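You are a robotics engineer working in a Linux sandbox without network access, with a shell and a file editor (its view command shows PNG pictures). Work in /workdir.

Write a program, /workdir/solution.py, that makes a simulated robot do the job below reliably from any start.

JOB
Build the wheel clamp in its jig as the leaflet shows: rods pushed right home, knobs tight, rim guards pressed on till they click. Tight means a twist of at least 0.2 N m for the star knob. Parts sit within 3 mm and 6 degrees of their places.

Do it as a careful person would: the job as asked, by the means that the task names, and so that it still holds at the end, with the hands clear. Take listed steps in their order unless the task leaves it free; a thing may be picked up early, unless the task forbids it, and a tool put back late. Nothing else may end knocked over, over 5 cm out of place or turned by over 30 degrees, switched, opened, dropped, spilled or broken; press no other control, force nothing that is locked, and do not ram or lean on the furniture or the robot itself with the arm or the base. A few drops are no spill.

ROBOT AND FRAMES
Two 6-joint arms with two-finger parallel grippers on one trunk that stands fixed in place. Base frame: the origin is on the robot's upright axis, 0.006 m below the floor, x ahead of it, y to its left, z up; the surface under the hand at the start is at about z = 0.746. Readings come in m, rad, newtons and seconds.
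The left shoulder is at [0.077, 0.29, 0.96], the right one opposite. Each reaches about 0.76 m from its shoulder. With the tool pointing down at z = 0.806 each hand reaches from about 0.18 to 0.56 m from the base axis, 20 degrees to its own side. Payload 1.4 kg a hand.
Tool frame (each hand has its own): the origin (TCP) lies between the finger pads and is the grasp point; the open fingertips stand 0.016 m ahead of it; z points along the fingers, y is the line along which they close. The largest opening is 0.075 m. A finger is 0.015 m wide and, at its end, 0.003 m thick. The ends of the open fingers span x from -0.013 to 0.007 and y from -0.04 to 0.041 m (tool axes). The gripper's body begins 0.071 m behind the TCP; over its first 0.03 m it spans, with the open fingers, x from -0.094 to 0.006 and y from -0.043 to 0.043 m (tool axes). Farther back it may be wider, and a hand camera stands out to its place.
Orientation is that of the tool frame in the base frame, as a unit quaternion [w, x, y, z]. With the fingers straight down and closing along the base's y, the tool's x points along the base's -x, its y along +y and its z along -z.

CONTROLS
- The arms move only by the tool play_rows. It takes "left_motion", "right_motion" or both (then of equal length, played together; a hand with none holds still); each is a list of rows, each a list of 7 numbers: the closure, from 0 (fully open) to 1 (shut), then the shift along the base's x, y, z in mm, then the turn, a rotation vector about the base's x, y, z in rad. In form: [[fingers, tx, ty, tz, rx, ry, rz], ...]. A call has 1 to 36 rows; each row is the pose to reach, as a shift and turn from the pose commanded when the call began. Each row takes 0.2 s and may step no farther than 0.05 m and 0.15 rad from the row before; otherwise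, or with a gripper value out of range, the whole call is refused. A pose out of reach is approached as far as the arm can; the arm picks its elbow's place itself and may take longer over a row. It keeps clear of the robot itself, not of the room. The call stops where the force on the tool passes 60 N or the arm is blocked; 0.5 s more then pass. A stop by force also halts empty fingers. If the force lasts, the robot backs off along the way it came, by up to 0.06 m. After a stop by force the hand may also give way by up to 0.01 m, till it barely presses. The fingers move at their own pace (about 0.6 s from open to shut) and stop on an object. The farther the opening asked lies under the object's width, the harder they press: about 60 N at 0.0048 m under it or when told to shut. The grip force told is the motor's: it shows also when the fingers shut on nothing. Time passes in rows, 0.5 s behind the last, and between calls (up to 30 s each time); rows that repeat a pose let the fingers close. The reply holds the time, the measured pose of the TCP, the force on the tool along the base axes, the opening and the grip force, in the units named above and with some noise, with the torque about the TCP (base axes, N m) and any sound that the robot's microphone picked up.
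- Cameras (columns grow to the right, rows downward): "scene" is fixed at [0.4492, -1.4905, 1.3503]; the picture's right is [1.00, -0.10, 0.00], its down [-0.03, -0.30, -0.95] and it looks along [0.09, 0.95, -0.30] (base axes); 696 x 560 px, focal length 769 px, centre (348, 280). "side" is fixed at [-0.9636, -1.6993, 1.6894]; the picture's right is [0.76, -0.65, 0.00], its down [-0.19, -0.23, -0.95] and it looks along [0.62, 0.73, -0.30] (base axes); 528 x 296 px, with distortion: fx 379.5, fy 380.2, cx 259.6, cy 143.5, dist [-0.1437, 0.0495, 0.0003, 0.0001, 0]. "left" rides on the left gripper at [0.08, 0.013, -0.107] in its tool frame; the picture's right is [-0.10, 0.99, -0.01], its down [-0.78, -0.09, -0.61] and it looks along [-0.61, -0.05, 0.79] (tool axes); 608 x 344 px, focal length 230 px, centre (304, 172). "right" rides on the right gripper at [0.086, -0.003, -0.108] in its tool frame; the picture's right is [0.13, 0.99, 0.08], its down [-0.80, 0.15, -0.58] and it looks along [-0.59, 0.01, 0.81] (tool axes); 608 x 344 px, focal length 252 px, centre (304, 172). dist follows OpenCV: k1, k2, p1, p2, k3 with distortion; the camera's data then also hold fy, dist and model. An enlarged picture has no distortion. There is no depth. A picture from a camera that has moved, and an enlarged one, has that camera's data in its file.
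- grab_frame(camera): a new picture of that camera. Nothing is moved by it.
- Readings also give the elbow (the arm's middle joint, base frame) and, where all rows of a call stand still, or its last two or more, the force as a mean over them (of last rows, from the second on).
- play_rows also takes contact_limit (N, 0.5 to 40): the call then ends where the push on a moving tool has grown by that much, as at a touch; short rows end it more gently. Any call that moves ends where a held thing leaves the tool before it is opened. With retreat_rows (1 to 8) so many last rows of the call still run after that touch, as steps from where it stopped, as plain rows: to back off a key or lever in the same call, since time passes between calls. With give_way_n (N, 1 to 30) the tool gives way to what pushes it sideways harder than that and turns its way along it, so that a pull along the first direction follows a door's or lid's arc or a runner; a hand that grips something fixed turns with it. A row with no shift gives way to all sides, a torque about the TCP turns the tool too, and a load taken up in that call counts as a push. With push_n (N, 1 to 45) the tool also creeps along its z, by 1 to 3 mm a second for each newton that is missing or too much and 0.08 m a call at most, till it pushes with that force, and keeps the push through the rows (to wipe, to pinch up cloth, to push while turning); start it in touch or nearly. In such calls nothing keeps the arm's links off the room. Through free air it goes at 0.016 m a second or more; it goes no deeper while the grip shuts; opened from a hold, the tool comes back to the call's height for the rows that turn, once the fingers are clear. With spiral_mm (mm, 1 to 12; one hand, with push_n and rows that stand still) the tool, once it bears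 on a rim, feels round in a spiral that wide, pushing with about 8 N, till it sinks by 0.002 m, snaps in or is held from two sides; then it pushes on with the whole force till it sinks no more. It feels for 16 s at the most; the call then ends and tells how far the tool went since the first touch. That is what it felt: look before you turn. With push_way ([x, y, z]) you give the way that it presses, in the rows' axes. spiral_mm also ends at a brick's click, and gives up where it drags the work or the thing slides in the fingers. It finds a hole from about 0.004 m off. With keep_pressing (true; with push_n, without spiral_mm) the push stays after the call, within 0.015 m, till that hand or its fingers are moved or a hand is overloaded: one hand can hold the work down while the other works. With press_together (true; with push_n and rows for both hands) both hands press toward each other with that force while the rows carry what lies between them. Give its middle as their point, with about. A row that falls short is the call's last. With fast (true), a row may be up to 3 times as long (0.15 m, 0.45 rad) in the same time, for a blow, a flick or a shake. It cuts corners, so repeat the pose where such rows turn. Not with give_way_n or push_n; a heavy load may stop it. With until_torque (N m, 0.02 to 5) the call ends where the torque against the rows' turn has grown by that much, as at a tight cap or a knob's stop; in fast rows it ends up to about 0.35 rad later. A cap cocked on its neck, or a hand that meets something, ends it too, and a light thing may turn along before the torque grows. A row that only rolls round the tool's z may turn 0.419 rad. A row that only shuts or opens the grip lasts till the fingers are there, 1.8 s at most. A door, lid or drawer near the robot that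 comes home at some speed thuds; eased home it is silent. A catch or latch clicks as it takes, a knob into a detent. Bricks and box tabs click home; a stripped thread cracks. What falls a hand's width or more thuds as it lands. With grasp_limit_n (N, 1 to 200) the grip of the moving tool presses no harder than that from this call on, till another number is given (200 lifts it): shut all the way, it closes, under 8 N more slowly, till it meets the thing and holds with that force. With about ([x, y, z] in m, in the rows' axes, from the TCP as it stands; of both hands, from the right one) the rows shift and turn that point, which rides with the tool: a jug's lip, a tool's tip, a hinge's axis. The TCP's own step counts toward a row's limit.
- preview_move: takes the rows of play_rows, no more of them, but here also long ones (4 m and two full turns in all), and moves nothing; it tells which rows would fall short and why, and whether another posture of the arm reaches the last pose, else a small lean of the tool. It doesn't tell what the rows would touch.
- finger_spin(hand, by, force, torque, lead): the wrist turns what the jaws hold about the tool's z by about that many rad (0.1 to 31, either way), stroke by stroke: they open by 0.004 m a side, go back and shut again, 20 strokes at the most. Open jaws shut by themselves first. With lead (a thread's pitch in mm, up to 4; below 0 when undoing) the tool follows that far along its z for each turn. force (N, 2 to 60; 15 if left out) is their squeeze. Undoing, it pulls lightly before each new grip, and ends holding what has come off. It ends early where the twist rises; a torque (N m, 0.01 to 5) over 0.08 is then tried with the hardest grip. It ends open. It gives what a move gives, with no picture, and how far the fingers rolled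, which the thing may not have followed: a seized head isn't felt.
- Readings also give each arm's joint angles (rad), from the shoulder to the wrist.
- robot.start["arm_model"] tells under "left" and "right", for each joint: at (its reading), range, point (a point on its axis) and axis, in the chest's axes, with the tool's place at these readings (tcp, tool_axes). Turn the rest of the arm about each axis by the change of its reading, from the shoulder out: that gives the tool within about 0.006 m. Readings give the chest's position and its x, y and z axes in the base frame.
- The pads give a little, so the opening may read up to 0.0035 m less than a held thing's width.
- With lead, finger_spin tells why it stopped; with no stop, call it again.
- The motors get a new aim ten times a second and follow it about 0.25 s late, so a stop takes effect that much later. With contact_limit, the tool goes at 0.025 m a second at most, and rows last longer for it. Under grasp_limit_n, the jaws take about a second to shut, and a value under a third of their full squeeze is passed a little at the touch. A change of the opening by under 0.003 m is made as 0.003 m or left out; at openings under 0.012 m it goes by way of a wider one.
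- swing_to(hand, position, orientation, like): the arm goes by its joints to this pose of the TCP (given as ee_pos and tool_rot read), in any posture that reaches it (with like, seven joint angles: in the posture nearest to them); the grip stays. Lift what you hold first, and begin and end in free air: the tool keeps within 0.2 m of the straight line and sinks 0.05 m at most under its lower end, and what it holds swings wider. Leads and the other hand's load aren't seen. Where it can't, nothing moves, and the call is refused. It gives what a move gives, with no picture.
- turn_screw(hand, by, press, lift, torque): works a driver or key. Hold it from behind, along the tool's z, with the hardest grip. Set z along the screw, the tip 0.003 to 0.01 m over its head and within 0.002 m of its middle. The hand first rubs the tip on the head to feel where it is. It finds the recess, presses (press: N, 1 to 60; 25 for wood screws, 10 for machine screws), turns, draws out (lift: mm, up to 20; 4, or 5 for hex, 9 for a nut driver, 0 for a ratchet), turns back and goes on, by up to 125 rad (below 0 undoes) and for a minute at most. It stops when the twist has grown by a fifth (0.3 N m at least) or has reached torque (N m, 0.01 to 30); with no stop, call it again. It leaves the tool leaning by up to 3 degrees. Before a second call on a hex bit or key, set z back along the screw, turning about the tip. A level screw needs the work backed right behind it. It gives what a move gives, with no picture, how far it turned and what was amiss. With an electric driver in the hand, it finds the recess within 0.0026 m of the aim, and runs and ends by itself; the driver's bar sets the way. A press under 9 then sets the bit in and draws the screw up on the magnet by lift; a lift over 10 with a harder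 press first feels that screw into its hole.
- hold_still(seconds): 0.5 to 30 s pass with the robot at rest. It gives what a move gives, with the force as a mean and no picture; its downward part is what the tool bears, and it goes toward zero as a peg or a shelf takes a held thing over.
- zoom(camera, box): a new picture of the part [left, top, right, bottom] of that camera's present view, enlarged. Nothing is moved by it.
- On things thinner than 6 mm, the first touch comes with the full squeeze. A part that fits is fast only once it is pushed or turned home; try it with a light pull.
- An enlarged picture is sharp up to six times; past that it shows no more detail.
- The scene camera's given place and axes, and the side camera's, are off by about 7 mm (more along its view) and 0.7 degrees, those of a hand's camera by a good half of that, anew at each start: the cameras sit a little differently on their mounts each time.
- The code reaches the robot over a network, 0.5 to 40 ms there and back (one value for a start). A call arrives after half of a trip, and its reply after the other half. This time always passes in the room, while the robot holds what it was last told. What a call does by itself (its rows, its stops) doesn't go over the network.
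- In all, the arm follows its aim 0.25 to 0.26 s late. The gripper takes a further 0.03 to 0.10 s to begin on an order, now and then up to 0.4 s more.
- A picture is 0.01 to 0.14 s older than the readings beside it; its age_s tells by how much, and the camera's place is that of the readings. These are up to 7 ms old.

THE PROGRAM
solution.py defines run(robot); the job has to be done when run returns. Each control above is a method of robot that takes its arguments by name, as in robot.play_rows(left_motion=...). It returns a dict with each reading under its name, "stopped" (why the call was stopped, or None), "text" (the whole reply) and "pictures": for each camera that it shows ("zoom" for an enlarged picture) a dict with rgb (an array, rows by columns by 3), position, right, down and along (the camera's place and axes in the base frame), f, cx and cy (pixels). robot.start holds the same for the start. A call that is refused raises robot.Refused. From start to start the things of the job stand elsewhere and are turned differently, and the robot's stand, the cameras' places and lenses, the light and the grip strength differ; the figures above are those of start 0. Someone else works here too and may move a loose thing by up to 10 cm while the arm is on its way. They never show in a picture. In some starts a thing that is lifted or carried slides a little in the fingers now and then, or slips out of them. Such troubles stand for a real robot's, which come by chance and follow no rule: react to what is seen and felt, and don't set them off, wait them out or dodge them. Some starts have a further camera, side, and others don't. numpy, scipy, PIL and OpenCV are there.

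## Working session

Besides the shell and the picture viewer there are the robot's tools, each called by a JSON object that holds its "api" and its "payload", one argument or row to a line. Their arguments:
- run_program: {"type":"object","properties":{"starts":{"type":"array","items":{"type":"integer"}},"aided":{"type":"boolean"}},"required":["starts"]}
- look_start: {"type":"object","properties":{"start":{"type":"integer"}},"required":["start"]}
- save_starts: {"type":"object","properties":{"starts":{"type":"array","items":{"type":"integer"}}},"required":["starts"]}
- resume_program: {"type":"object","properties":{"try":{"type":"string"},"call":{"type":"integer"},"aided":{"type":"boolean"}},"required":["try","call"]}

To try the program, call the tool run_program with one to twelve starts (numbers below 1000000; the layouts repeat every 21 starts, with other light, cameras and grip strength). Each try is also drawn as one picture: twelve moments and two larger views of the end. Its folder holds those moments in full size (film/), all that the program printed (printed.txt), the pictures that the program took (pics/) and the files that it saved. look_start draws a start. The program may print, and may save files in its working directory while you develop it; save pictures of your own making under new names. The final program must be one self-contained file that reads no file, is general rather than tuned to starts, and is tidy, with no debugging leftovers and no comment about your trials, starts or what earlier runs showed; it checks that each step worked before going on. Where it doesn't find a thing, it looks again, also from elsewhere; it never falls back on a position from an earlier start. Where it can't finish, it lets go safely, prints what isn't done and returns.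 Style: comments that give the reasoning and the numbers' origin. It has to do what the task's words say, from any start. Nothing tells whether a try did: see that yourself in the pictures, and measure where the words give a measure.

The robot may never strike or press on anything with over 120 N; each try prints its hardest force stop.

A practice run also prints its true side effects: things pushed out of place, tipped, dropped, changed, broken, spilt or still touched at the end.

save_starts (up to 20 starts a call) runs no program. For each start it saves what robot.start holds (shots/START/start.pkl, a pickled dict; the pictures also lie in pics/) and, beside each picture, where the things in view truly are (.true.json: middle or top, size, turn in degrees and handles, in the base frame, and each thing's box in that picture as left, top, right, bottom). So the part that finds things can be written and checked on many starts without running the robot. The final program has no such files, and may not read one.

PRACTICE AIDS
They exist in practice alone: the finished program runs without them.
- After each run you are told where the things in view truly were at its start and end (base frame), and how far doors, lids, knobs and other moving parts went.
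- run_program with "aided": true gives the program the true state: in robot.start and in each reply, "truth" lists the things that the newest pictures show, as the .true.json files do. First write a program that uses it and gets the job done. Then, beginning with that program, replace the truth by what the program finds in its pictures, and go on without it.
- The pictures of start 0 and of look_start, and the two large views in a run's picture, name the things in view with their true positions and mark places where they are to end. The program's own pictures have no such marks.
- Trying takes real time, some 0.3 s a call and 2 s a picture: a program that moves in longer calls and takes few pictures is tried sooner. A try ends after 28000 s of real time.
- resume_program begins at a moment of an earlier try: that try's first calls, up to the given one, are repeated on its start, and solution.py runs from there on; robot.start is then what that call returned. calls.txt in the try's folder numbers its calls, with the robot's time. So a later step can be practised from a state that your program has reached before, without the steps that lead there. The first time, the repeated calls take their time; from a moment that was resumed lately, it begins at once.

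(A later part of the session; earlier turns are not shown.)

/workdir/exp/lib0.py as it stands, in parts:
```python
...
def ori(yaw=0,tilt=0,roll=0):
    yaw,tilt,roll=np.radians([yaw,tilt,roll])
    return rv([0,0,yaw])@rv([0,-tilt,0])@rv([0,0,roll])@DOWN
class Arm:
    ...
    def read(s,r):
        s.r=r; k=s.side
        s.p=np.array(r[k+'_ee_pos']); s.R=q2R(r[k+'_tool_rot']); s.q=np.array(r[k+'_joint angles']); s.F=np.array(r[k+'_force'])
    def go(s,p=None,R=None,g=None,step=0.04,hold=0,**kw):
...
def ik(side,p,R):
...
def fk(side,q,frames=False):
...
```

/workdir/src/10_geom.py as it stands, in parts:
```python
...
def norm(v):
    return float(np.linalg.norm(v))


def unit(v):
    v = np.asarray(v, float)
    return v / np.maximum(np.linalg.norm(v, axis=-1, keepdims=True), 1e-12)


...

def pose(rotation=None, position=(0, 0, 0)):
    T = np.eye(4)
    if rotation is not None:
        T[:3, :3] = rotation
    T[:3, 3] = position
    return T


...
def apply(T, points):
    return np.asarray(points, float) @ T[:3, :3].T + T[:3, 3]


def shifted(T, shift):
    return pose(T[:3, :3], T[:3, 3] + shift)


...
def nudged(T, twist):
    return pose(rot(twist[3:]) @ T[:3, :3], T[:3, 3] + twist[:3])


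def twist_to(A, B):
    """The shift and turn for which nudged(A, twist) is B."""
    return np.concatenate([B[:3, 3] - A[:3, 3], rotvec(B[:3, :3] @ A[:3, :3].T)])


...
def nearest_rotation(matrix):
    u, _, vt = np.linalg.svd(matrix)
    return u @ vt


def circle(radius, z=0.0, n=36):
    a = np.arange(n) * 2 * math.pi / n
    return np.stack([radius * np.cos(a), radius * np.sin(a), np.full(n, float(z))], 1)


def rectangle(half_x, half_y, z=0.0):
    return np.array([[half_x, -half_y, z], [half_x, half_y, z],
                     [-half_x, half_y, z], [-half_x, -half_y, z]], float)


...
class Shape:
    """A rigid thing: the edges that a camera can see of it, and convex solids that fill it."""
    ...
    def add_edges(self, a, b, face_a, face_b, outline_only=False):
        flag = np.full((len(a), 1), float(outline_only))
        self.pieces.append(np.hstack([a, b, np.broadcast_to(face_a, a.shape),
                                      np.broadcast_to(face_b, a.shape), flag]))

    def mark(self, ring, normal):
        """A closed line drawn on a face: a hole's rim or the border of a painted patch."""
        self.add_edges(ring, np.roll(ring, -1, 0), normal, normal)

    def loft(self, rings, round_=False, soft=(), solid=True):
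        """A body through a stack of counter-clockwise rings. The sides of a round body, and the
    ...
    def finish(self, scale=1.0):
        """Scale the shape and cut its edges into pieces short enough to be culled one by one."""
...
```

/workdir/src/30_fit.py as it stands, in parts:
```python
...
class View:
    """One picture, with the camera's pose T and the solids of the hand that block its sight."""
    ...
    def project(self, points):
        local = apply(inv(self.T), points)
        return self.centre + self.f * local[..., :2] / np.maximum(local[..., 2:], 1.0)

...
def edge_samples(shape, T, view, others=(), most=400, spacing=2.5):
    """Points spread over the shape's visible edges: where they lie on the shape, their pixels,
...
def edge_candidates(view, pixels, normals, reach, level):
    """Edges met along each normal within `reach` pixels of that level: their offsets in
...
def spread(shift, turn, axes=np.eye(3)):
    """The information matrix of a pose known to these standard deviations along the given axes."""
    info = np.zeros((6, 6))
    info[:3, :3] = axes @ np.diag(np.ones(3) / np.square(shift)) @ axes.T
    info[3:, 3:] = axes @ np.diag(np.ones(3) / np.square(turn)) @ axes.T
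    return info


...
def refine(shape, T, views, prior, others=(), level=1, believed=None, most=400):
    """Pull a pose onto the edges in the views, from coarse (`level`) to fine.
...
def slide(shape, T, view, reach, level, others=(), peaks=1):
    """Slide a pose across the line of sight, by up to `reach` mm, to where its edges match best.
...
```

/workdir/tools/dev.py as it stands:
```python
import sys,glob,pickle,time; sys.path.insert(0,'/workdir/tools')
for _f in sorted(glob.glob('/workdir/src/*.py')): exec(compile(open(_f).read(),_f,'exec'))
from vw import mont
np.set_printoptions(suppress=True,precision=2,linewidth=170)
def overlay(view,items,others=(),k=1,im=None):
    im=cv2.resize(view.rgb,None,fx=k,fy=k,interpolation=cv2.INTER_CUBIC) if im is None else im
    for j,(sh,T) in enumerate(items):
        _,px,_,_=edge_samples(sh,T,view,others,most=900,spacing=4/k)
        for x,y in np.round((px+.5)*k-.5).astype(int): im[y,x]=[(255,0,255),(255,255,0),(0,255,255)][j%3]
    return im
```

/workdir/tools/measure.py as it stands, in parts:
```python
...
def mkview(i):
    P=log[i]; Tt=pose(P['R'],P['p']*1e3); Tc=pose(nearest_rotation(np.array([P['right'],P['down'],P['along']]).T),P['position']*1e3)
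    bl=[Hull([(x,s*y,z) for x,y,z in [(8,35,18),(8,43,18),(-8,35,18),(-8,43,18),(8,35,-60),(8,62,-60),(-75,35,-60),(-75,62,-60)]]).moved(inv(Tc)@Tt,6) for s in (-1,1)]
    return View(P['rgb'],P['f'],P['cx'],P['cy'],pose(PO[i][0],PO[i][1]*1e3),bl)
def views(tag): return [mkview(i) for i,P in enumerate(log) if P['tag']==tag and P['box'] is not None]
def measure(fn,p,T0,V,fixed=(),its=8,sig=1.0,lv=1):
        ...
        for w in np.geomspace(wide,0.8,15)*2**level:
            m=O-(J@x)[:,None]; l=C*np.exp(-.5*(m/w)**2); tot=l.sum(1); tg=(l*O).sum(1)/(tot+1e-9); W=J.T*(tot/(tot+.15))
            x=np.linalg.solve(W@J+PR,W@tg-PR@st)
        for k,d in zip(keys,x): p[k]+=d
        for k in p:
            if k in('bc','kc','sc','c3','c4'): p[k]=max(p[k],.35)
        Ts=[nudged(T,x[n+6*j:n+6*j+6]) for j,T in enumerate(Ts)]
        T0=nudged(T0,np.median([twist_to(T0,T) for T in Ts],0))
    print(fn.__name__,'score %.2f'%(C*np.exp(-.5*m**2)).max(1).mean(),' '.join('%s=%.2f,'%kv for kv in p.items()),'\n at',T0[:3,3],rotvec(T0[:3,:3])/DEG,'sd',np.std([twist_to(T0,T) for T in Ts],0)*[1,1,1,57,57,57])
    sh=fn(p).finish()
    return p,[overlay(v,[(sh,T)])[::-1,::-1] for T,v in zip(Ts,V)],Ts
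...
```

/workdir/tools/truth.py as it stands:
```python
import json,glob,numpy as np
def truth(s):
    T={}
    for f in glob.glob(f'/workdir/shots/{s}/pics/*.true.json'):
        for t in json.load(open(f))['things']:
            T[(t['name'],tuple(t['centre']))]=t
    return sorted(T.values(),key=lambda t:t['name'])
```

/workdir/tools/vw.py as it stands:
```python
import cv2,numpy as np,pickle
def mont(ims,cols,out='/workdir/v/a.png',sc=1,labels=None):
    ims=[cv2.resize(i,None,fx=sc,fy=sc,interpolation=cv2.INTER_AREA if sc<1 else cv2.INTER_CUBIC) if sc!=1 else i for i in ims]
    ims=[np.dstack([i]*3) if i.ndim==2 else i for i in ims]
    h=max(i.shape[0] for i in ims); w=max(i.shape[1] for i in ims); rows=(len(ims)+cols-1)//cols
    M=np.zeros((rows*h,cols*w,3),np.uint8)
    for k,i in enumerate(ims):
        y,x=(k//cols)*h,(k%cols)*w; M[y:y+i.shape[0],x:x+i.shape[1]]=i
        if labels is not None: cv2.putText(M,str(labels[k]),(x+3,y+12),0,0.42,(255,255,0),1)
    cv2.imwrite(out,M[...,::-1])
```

```bash
cd /workdir
cat > exp/e5.py <<'E'
def run(robot):
    rng=np.random.default_rng(0)
    a=Arm(robot,'right'); D=[]
    a.go([0.56,-0.3,0.87],ori(-10,25),g=0.5); q0=ik('right',a.cp,a.cR)
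    amp=np.array([0.016,0.02,0.03,0.03,0.03,0.03]); per=np.array([23,29,19,17,21,25])
    for k in range(110):
        q=q0+amp*(2*np.abs(2*((k/per+0.25)%1)-1)-1)
        p,R=fk('right',q); r=a.go(p,R,step=0.04 if k<60 else 0.003); D.append((q,ik('right',a.p,a.R),a.q,a.F,r['right_ft_torque']))
    pickle.dump(D,open('log.pkl','wb'))
    print('\n'*3000)
E
cat exp/lib0.py exp/e5.py > solution.py
```

```text
(no output)
```

{"api": "run_program", "payload": {
  "starts": [21,3],
  "aided": true
}}

```text
start 21: the program ran to its end; ended at 87 s after 111 calls; force stops 0; side effects: none; picture: runs/008_start21/film.png
truly, at the start (base frame, m): end bracket middle [0.624, 0.329, 0.761], turned 100.0 degrees; head carriage middle [0.361, 0.375, 0.767], turned -129.0 degrees; sliding bracket middle [0.468, 0.47, 0.767], turned 1.0 degrees; guide rod middle [0.321, 0.015, 0.752], turned -178.0 degrees; guide rod middle [0.424, 0.062, 0.752], turned -175.0 degrees; clamp claw middle [0.492, -0.306, 0.776], turned -147.0 degrees; clamp claw middle [0.569, -0.329, 0.776], turned 156.0 degrees; clamp claw middle [0.707, -0.271, 0.776], turned 81.0 degrees; clamp claw middle [0.638, -0.112, 0.776], turned 62.0 degrees; star knob middle [0.568, -0.154, 0.76], turned -154.0 degrees; star knob middle [0.721, -0.175, 0.76], turned -150.0 degrees; rim guard middle [0.479, -0.156, 0.755], turned 150.0 degrees; rim guard middle [0.325, -0.253, 0.755], turned -50.0 degrees; rim guard middle [0.422, -0.455, 0.755], turned 158.0 degrees; rim guard middle [0.407, -0.4, 0.762], turned 31.0 degrees
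truly, at the end (base frame, m): end bracket middle [0.624, 0.329, 0.761], turned 100.0 degrees; head carriage middle [0.361, 0.375, 0.767], turned -129.0 degrees; sliding bracket middle [0.468, 0.47, 0.767], turned 1.0 degrees; guide rod middle [0.321, 0.015, 0.752], turned -178.0 degrees; guide rod middle [0.424, 0.062, 0.752], turned -175.0 degrees; clamp claw middle [0.492, -0.306, 0.776], turned -147.0 degrees; clamp claw middle [0.569, -0.329, 0.776], turned 156.0 degrees; clamp claw middle [0.707, -0.271, 0.776], turned 81.0 degrees; clamp claw middle [0.638, -0.112, 0.776], turned 62.0 degrees; star knob middle [0.568, -0.154, 0.76], turned -154.0 degrees; star knob middle [0.721, -0.175, 0.76], turned -150.0 degrees; rim guard middle [0.479, -0.156, 0.755], turned 150.0 degrees; rim guard middle [0.325, -0.253, 0.755], turned -50.0 degrees; rim guard middle [0.422, -0.455, 0.755], turned 158.0 degrees; rim guard middle [0.407, -0.4, 0.762], turned 31.0 degrees

start 3: the program ran to its end; ended at 87 s after 111 calls; force stops 0; side effects: none; picture: runs/008_start3/film.png
truly, at the start (base frame, m): end bracket middle [0.612, 0.43, 0.765], turned 52.0 degrees; head carriage middle [0.437, 0.345, 0.772], turned -149.0 degrees; sliding bracket middle [0.6, 0.256, 0.772], turned 50.0 degrees; guide rod middle [0.316, 0.05, 0.756], turned 176.0 degrees; guide rod middle [0.402, 0.046, 0.765], turned -96.0 degrees; clamp claw middle [0.59, -0.262, 0.781], turned -141.0 degrees; clamp claw middle [0.473, -0.201, 0.781], turned -112.0 degrees; clamp claw middle [0.654, -0.119, 0.781], turned -106.0 degrees; clamp claw middle [0.489, -0.424, 0.781], turned -81.0 degrees; star knob middle [0.666, -0.065, 0.764], turned -10.0 degrees; star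 knob middle [0.475, -0.257, 0.764], turned 3.0 degrees; rim guard middle [0.309, -0.146, 0.759], turned 172.0 degrees; rim guard middle [0.327, -0.289, 0.768], turned -102.0 degrees; rim guard middle [0.308, -0.385, 0.768], turned -52.0 degrees; rim guard middle [0.429, -0.501, 0.759], turned -145.0 degrees
truly, at the end (base frame, m): end bracket middle [0.612, 0.43, 0.765], turned 52.0 degrees; head carriage middle [0.437, 0.345, 0.772], turned -149.0 degrees; sliding bracket middle [0.6, 0.256, 0.772], turned 50.0 degrees; guide rod middle [0.316, 0.05, 0.756], turned 176.0 degrees; guide rod middle [0.402, 0.046, 0.765], turned -96.0 degrees; clamp claw middle [0.59, -0.262, 0.781], turned -141.0 degrees; clamp claw middle [0.473, -0.201, 0.781], turned -112.0 degrees; clamp claw middle [0.654, -0.119, 0.781], turned -106.0 degrees; clamp claw middle [0.489, -0.424, 0.781], turned -81.0 degrees; star knob middle [0.666, -0.065, 0.764], turned -10.0 degrees; star knob middle [0.475, -0.257, 0.764], turned 3.0 degrees; rim guard middle [0.309, -0.146, 0.759], turned 172.0 degrees; rim guard middle [0.327, -0.289, 0.768], turned -102.0 degrees; rim guard middle [0.308, -0.385, 0.768], turned -52.0 degrees; rim guard middle [0.429, -0.501, 0.759], turned -145.0 degrees; leaflet middle [0.819, -0.047, 0.882], turned -98.0 degrees
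```

```bash
cd /workdir; python3 - <<'E'
import pickle,numpy as np,cv2
im=np.full((6*130,1400,3),255,np.uint8)
for c,s in enumerate((21,3)):
    D=pickle.load(open(f'runs/008_start{s}/log.pkl','rb')); qc=np.array([d[0] for d in D]); q=np.array([d[1] for d in D])
    for j in range(6):
        m=qc[:,j].mean()
        for y,col in ((qc[:,j]-m,(200,200,200)),(q[:,j]-m,(255,0,0)),(qc[:,j]-q[:,j],(0,0,255)),(0*q[:,0],(0,0,0))):
            cv2.polylines(im,[np.c_[c*700+np.arange(110)*6.2,j*130+65-y*(3500 if j<2 else 2200)].astype(np.int32)],False,col,1,cv2.LINE_AA)
        d=np.diff(q[:,j]); e=(qc-q)[1:,j]*1e3
        print(s,j,'up %.1f+-%.1f down %.1f+-%.1f'%(e[d>.0015].mean(),e[d>.0015].std(),e[d<-.0015].mean(),e[d<-.0015].std()))
cv2.imwrite('v/a.png',im)
E
```

```text
21 0 up -0.3+-1.2 down -0.6+-1.4
21 1 up 0.8+-3.3 down -2.8+-2.8
21 2 up 0.9+-5.6 down 2.8+-5.1
21 3 up 1.2+-3.3 down -5.1+-4.6
21 4 up 4.6+-2.7 down -2.3+-2.8
21 5 up 3.1+-2.3 down -3.8+-2.4
3 0 up 0.1+-1.4 down 0.3+-1.6
3 1 up 0.8+-3.6 down -3.3+-2.5
3 2 up -0.5+-5.9 down 2.4+-7.4
3 3 up 2.0+-6.0 down -3.5+-4.9
3 4 up 2.8+-3.4 down -4.6+-3.1
3 5 up 6.3+-2.1 down -3.1+-3.9
```

View /workdir/v/a.png

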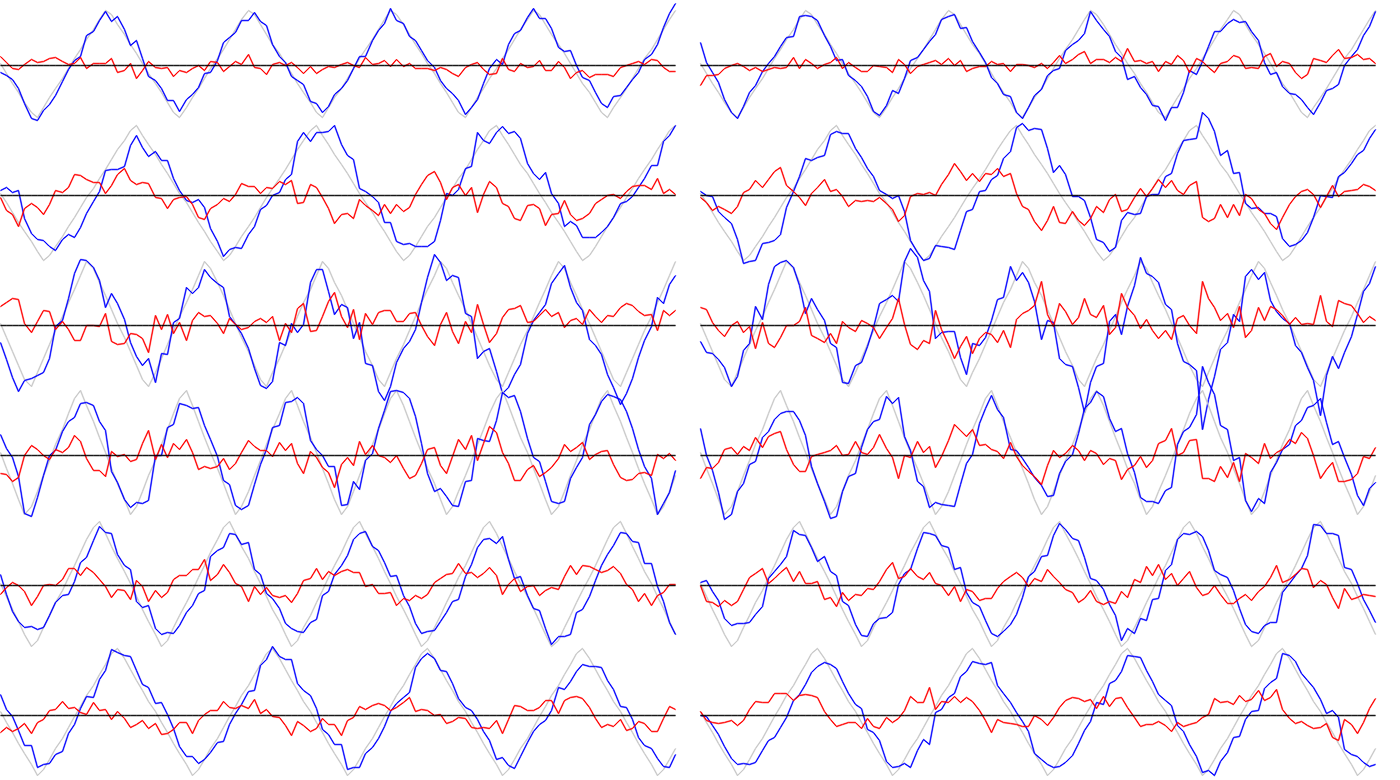

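```bash
cd /workdir
cd tools; cat > fingfit.py <<'E'
from dev import *
def fing_p(p,gap):
    s=Shape()
    for sg in (1,-1):
        def wire(pts):
            w=(np.array(pts)+[0,gap/2,0])*[1,sg,1]; s.add_edges(w[:-1],w[1:],EX,EX)
        xa=lambda z: p['xa']+p['xs']*(16-z)/70
        wire([(xa(15),p['t0'],15),(xa(p['z1']),p['t1'],p['z1']),(xa(p['z2']),p['t2'],p['z2'])]+[(xa(-52),p['t3'],-52)])
        wire([(xa(14),p['i0'],14),(xa(-35),p['i1'],-35)])
        wire([(p['xb0'],p['f0'],15.5),(p['xb1'],p['f1'],p['zf1']),(-55,p['f2'],p['zf2'])])
        wire([(xa(16)-1.5,p['g0'],16),(p['xb0']+1,p['g0'],16)])
        wire([(xa(16),.3,p['zt']),(xa(16),p['t0']-.3,p['zt'])])
    return s
p=dict(xa=5,xs=0,t0=2.2,z1=-8,t1=6.5,z2=-48,t2=22,t3=22,i0=0.1,i1=2,xb0=-5,xb1=-25,zf1=0,zf2=-24,f0=0,f1=.5,f2=1.5,g0=0,zt=16)
groups=[]
for s in (0,21,42):
    log=pickle.load(open(f'../runs/007_start{s}/log.pkl','rb'))
    for side in ('right','left'):
        g=[]
        for Q in log:
            if Q['side']==side:
                g.append((View(Q['rgb'],Q['f'],Q['cx'],Q['cy'],inv(pose(Q['R'],Q['p']*1e3))@pose(nearest_rotation(np.array([Q['right'],Q['down'],Q['along']]).T),Q['position']*1e3)),Q['gap']*1e3))
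        for v,_ in g: v.T=g[0][0].T
        groups.append(g)
groups+=[[(View(*a),75)] for a in pickle.load(open('../v/fv.pkl','rb'))]
pr=spread(4,0.4*DEG); I=np.eye(4); Ts=[]
sh=fing_p(p,75).finish()
for g in groups:
    v=g[0][0]; lv=1
    c=[slide(sh,shifted(I,unit(-v.eye)*d),v,14,lv)[0] for d in range(-15,16,3)]; T=max(c,key=lambda a:a[0])[1]
    Ts.append(refine(sh,T,[v],pr,level=1,believed=I).T)
keys=[k for k in p if k!='zf1']; n=len(keys)
for it in range(10):
    level=1 if it<4 else 0; wide=2.5 if it<7 else 1.3; PR=np.zeros((n+6*len(groups),)*2); PR[:n,:n]=np.eye(n)*.3; st=np.zeros(len(PR)); JJ=[];OO=[];CC=[]; cache={}; G=[]
    for j,(T,g) in enumerate(zip(Ts,groups)):
        for v,gap in g:
            if gap not in cache:
                sh=fing_p(p,gap).finish(); E0=np.vstack(sh.pieces)[:,:6]; cache[gap]=sh,E0,[(np.vstack(fing_p({**p,k:p[k]+.01},gap).pieces)[:,:6]-E0)/.01 for k in keys]
            sh,E0,dE=cache[gap]
            pts,px,nm,ix=edge_samples(sh,T,v,most=300); e=sh.index[ix]
            t=(np.linalg.norm(pts-E0[e,:3],axis=1)/np.linalg.norm(E0[e,3:]-E0[e,:3],axis=1))[:,None]
            arm=pts@T[:3,:3].T; lo=apply(inv(v.T),arm+T[:3,3]); sl=(np.c_[nm,-(nm*lo[:,:2]).sum(1)/lo[:,2]]*v.f/lo[:,2:])@v.T[:3,:3].T
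            J=np.zeros((len(pts),len(PR))); J[:,n+6*j:n+6*j+6]=np.c_[sl,np.cross(arm,sl)]
            for k,d in enumerate(dE): J[:,k]=(((d[e,:3]*(1-t)+d[e,3:]*t)@T[:3,:3].T)*sl).sum(1)
            o,c=edge_candidates(v,px,nm,int(3*wide),level); JJ.append(J);OO.append(o);CC.append(c); G+=[j]*len(o)
        PR[n+6*j:n+6*j+6,n+6*j:n+6*j+6]=pr; st[n+6*j:n+6*j+6]=twist_to(I,T)
    J,O,C=map(np.vstack,(JJ,OO,CC)); x=np.zeros(len(PR))
    for w in np.geomspace(wide,0.8,10)*2**level:
        m=O-(J@x)[:,None]; l=C*np.exp(-.5*(m/w)**2); tot=l.sum(1); tg=(l*O).sum(1)/(tot+1e-9); W=J.T*(tot/(tot+.15))*.3
        x=np.linalg.solve(W@J+PR,W@tg-PR@st)
    for k,d in zip(keys,x): p[k]+=d
    Ts=[nudged(T,x[n+6*j:n+6*j+6]) for j,T in enumerate(Ts)]
sc=(C*np.exp(-.5*m**2)).max(1); print(np.bincount(G,sc)/np.bincount(G))
print(' '.join('%s=%.2f,'%kv for kv in p.items())); E=np.array([twist_to(I,T) for T in Ts])*[1,1,1,57,57,57]; print(E.mean(0),E.std(0),np.abs(E).max(0)); print(E[[0,7,1,6,2,47,3,46]])
mont([overlay(v,[(fing_p(p,gap).finish(),Ts[j])]) for j in (1,4) for v,gap in groups[j][::2]],2)
E
python3 fingfit.py
```

```text
[0.51 0.47 0.48 0.47 0.48 0.51 0.62 0.65 0.53 0.7  0.66 0.65 0.6  0.65 0.65 0.63 0.55 0.72 0.56 0.6  0.52 0.65 0.65 0.72 0.61 0.62 0.59 0.64 0.56 0.52 0.63 0.68 0.62
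 0.7  0.52 0.6  0.58 0.61 0.69 0.68 0.58 0.63 0.55 0.7  0.6  0.65 0.6  0.68 0.63 0.61 0.53 0.61 0.51 0.52]
xa=8.84, xs=0.83, t0=1.39, z1=-14.50, t1=6.45, z2=-48.79, t2=20.39, t3=21.43, i0=2.91, i1=0.49, xb0=-3.11, xb1=-16.87, zf1=0.00, zf2=-43.21, f0=-0.04, f1=-0.01, f2=2.49, g0=0.24, zt=12.30,
[-0.01  0.79 -1.07 -0.01  0.   -0.03] [3.76 2.67 3.95 0.24 0.11 0.14] [10.49  6.94 10.28  0.6   0.29  0.44]
[[-3.17  0.25  1.6  -0.37  0.11 -0.07]
 [-3.24  0.26  1.29 -0.36  0.05  0.05]
 [ 5.65  6.73 -3.57  0.3   0.1  -0.07]
 [ 5.61  6.94 -3.41  0.19  0.04  0.03]
 [ 1.26 -4.82 -0.27  0.13  0.05 -0.33]
 [ 1.35 -4.66 -0.34  0.27  0.08 -0.22]
 [ 5.12  3.24 -7.09 -0.04  0.12 -0.01]
 [ 4.64  3.51 -7.15  0.16  0.14  0.03]]
```

View /workdir/v/a.png

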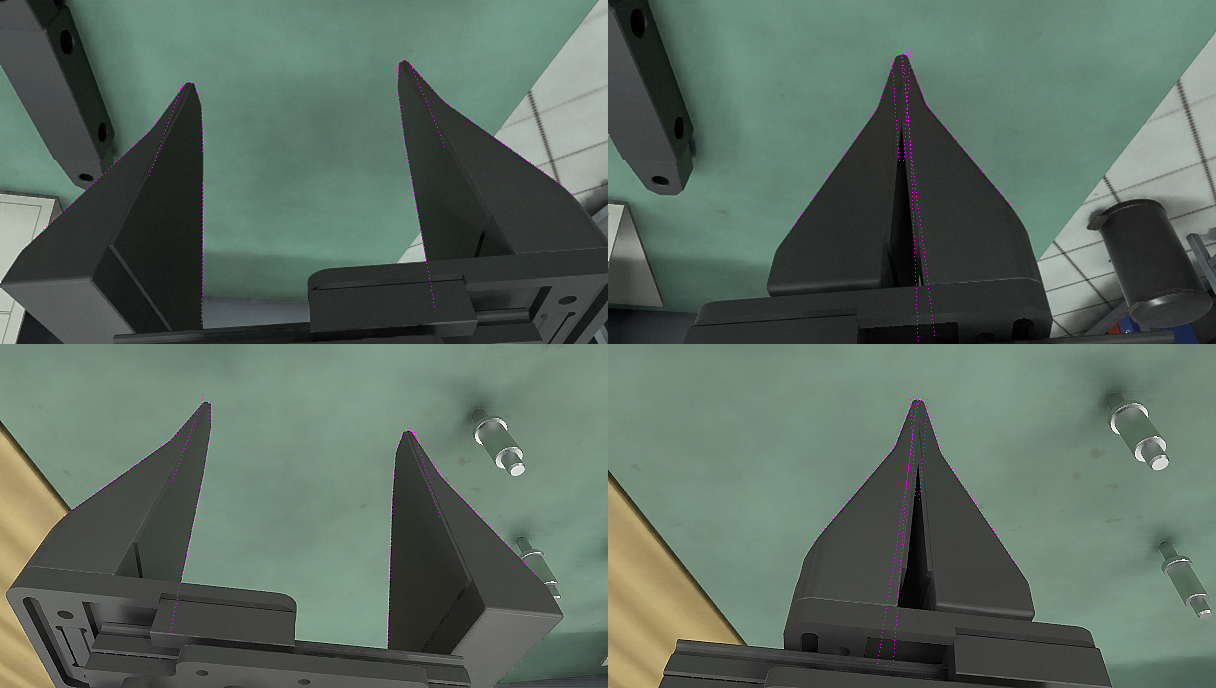

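```bash
cd /workdir/tools; python3 - <<'E'
s=open('fingfit.py').read()
s=s.replace("        wire([(xa(14),p['i0'],14),(xa(-35),p['i1'],-35)])\n","").replace("if Q['side']==side:","if Q['side']==side and Q['gap']>0.01:").replace("(-55,p['f2']","(-40,p['f2']").replace("xb1=-25,zf1=0,zf2=-24","xb1=-18,zf1=0,zf2=-24").replace("z1=-8,t1=6.5","z1=-13,t1=6.5").replace("groups[j][::2]","groups[j]").replace("range(10):","range(14):")
open('fingfit.py','w').write(s)
E
python3 fingfit.py | tail -11; python3 - <<'E'
from measure import *
# side profile of the near finger, back-projected on its inner plane
for i,pts in ((130,[(304,295),(284,295),(240,262),(200,230),(304,145),(83,143),(83,163),(328,95),(497,20),(452,12),(478,43)]),):
    p,R=log[i]['other']; v=mkview(i); j=68; Rt,Ct=PO[j]; Q=log[j]
    Tc=pose(nearest_rotation(np.array([Q['right'],Q['down'],Q['along']]).T),Q['position']*1e3)
    Tt=pose(Rt,Ct*1e3)@inv(Tc)@pose(Q['R'],Q['p']*1e3)@pose(None,(-3.2,.25,1.5))
    for x,y in pts:
        d=inv(Tt)[:3,:3]@v.ray([607.5-x,343.5-y]); e=apply(inv(Tt),v.eye); yy=40 if y>220 else 52 if y>140 else 0
        print((x,y),e+d*(yy-e[1])/d[1])
E
```

```text
 0.89 0.64 0.73 0.7  0.75 0.84 0.85 0.73 0.78 0.69 0.87 0.72 0.81 0.71 0.84 0.77 0.77 0.69 0.78 0.64 0.62]
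xa=6.99, xs=0.51, t0=2.91, z1=-11.93, t1=7.61, z2=-47.30, t2=22.16, t3=23.65, i0=0.10, i1=2.00, xb0=-3.55, xb1=-17.37, zf1=0.00, zf2=-24.98, f0=0.03, f1=0.08, f2=1.67, g0=0.24, zt=15.35,
[-0.    0.78 -1.12 -0.01  0.   -0.02] [3.83 2.63 3.95 0.21 0.12 0.11] [10.64  6.81 10.56  0.49  0.29  0.31]
[[-3.45  0.29  1.5  -0.31  0.11 -0.04]
 [-3.32  0.32  1.14 -0.27  0.05  0.12]
 [ 5.72  6.64 -3.46  0.11  0.03 -0.16]
 [ 5.82  6.81 -3.32  0.    0.05 -0.06]
 [ 1.13 -4.81 -0.3   0.21  0.09 -0.31]
 [ 1.36 -4.63 -0.41  0.34  0.09 -0.18]
 [ 5.16  3.13 -7.02 -0.26  0.05 -0.13]
 [ 4.8   3.36 -7.04 -0.03  0.15 -0.06]]
(304, 295) [ 8.03 40.   15.95]
(284, 295) [-2.06 40.   16.46]
(240, 262) [-24.08  40.    -0.14]
(200, 230) [-43.88  40.   -16.15]
(304, 145) [ 10.07  52.   -64.49]
(83, 143) [-94.88  52.   -61.98]
(83, 163) [-95.52  52.   -52.2 ]
(328, 95) [ 14.77   0.   -78.48]
(497, 20) [ 101.14    0.   -119.7 ]
(452, 12) [  78.23    0.   -123.31]
(478, 43) [  92.1     0.   -107.76]
```

```bash
cd /workdir/tools; cat >> shapes_p.py <<'E'
def holder_p(p):
    s=Shape(); s.loft([rectangle(p['px'],p['py'],z) for z in (0,p['pz'])])
    s.loft([rectangle(p['bw'],p['bl'],z)+[p['bx'],0,0] for z in (p['pz'],p['bz'])])
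    for k in (-1.5,-.5,.5,1.5): s.mark(circle(p['hr'],p['bz'])+[p['bx'],k*p['pitch'],0],EZ)
    return s
HOLDER=dict(px=45,py=93,pz=7.4,bw=15,bl=86,bx=22,bz=27,hr=5.2,pitch=46)
def rack_p(p):
    s=Shape(); s.loft([rectangle(p['sw'],p['y']-p['w'],z) for z in (0,p['sz'])])
    for k in (-1,1):
        s.loft([rectangle(p['l'],p['w'],z)+[0,k*p['y'],0] for z in (0,p['h'])])
        for x in (-p['x2'],-p['x1'],p['x1'],p['x2']): s.loft([rectangle(p['t'],p['w'],z)+[x,k*p['y'],0] for z in (p['h'],p['top'])])
    return s
RACK=dict(sw=8,sz=4,y=95,w=7,l=42,h=13,x1=15,x2=32,t=1.6,top=19)
E
python3 - <<'E'
from truth import *
for s in (1,2,4,6,8,11,13,15,18):
    T=truth(s); z=[t['foot_top_z'][0] for t in T if 'bracket' in t['name']]
    print(s,z,[(t['name'][-4:],t['centre'][:2],t['foot_top_z'][0]) for t in T if t['name'][-4:] in('claw','knob') and t['foot_top_z'][0]>z[0]+.002])
from measure import *
# top-down orthophotos of holder and rack
out=[]
for tag,c in (('holder',(400,-310)),('rack',(370,70))):
    for v in views(tag)[:3]:
        g=np.stack(np.meshgrid(np.arange(-130,130,.5),np.arange(-70,70,.5)),-1)[...,::-1]+c
        px=v.project(np.dstack([g,np.full(g.shape[:2],752 if tag=='holder' else 758)])).astype(np.float32); im=cv2.remap(v.rgb,px,None,1); im[::20,::20]=(255,255,0); out.append(im)
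mont(out,3)
E
```

```text
1 [0.736, 0.736] []
2 [0.743, 0.743] [('claw', [0.545, 0.076], 0.75)]
4 [0.75, 0.75] [('claw', [0.506, 0.088], 0.758), ('knob', [0.383, -0.467], 0.758)]
6 [0.74, 0.74] [('claw', [0.441, -0.183], 0.748)]
8 [0.739, 0.739] []
11 [0.742, 0.742] []
13 [0.741, 0.741] []
15 [0.745, 0.745] [('claw', [0.506, -0.064], 0.753), ('claw', [0.373, -0.339], 0.753)]
18 [0.735, 0.735] [('knob', [0.361, -0.121], 0.742)]
```

View /workdir/v/a.png

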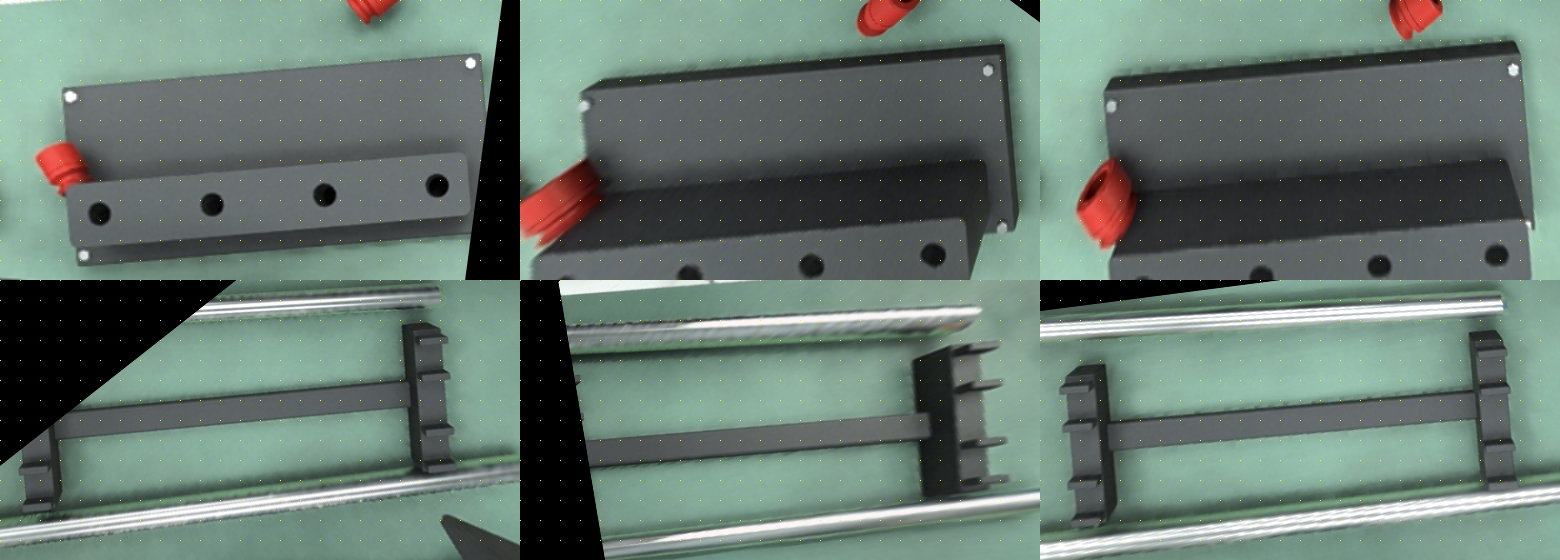

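```bash
cd /workdir && ls . src tools exp runs
```

```text
.:
exp
pics
runs
shots
solution.py
src
start0
tools
v

exp:
e1.py
e2.py
e3.py
e4.py
e5.py
lib0.py

runs:
002_start0
004_start0
005_start0
005_start5
005_start6
006_start0
007_start0
007_start21
007_start42
008_start21
008_start3

src:
10_geom.py
30_fit.py

tools:
dev.py
fingfit.py
kinfit.py
measure.py
mont.py
pose6.py
sfm.py
shapes_p.py
tri.py
truth.py
vw.py
```

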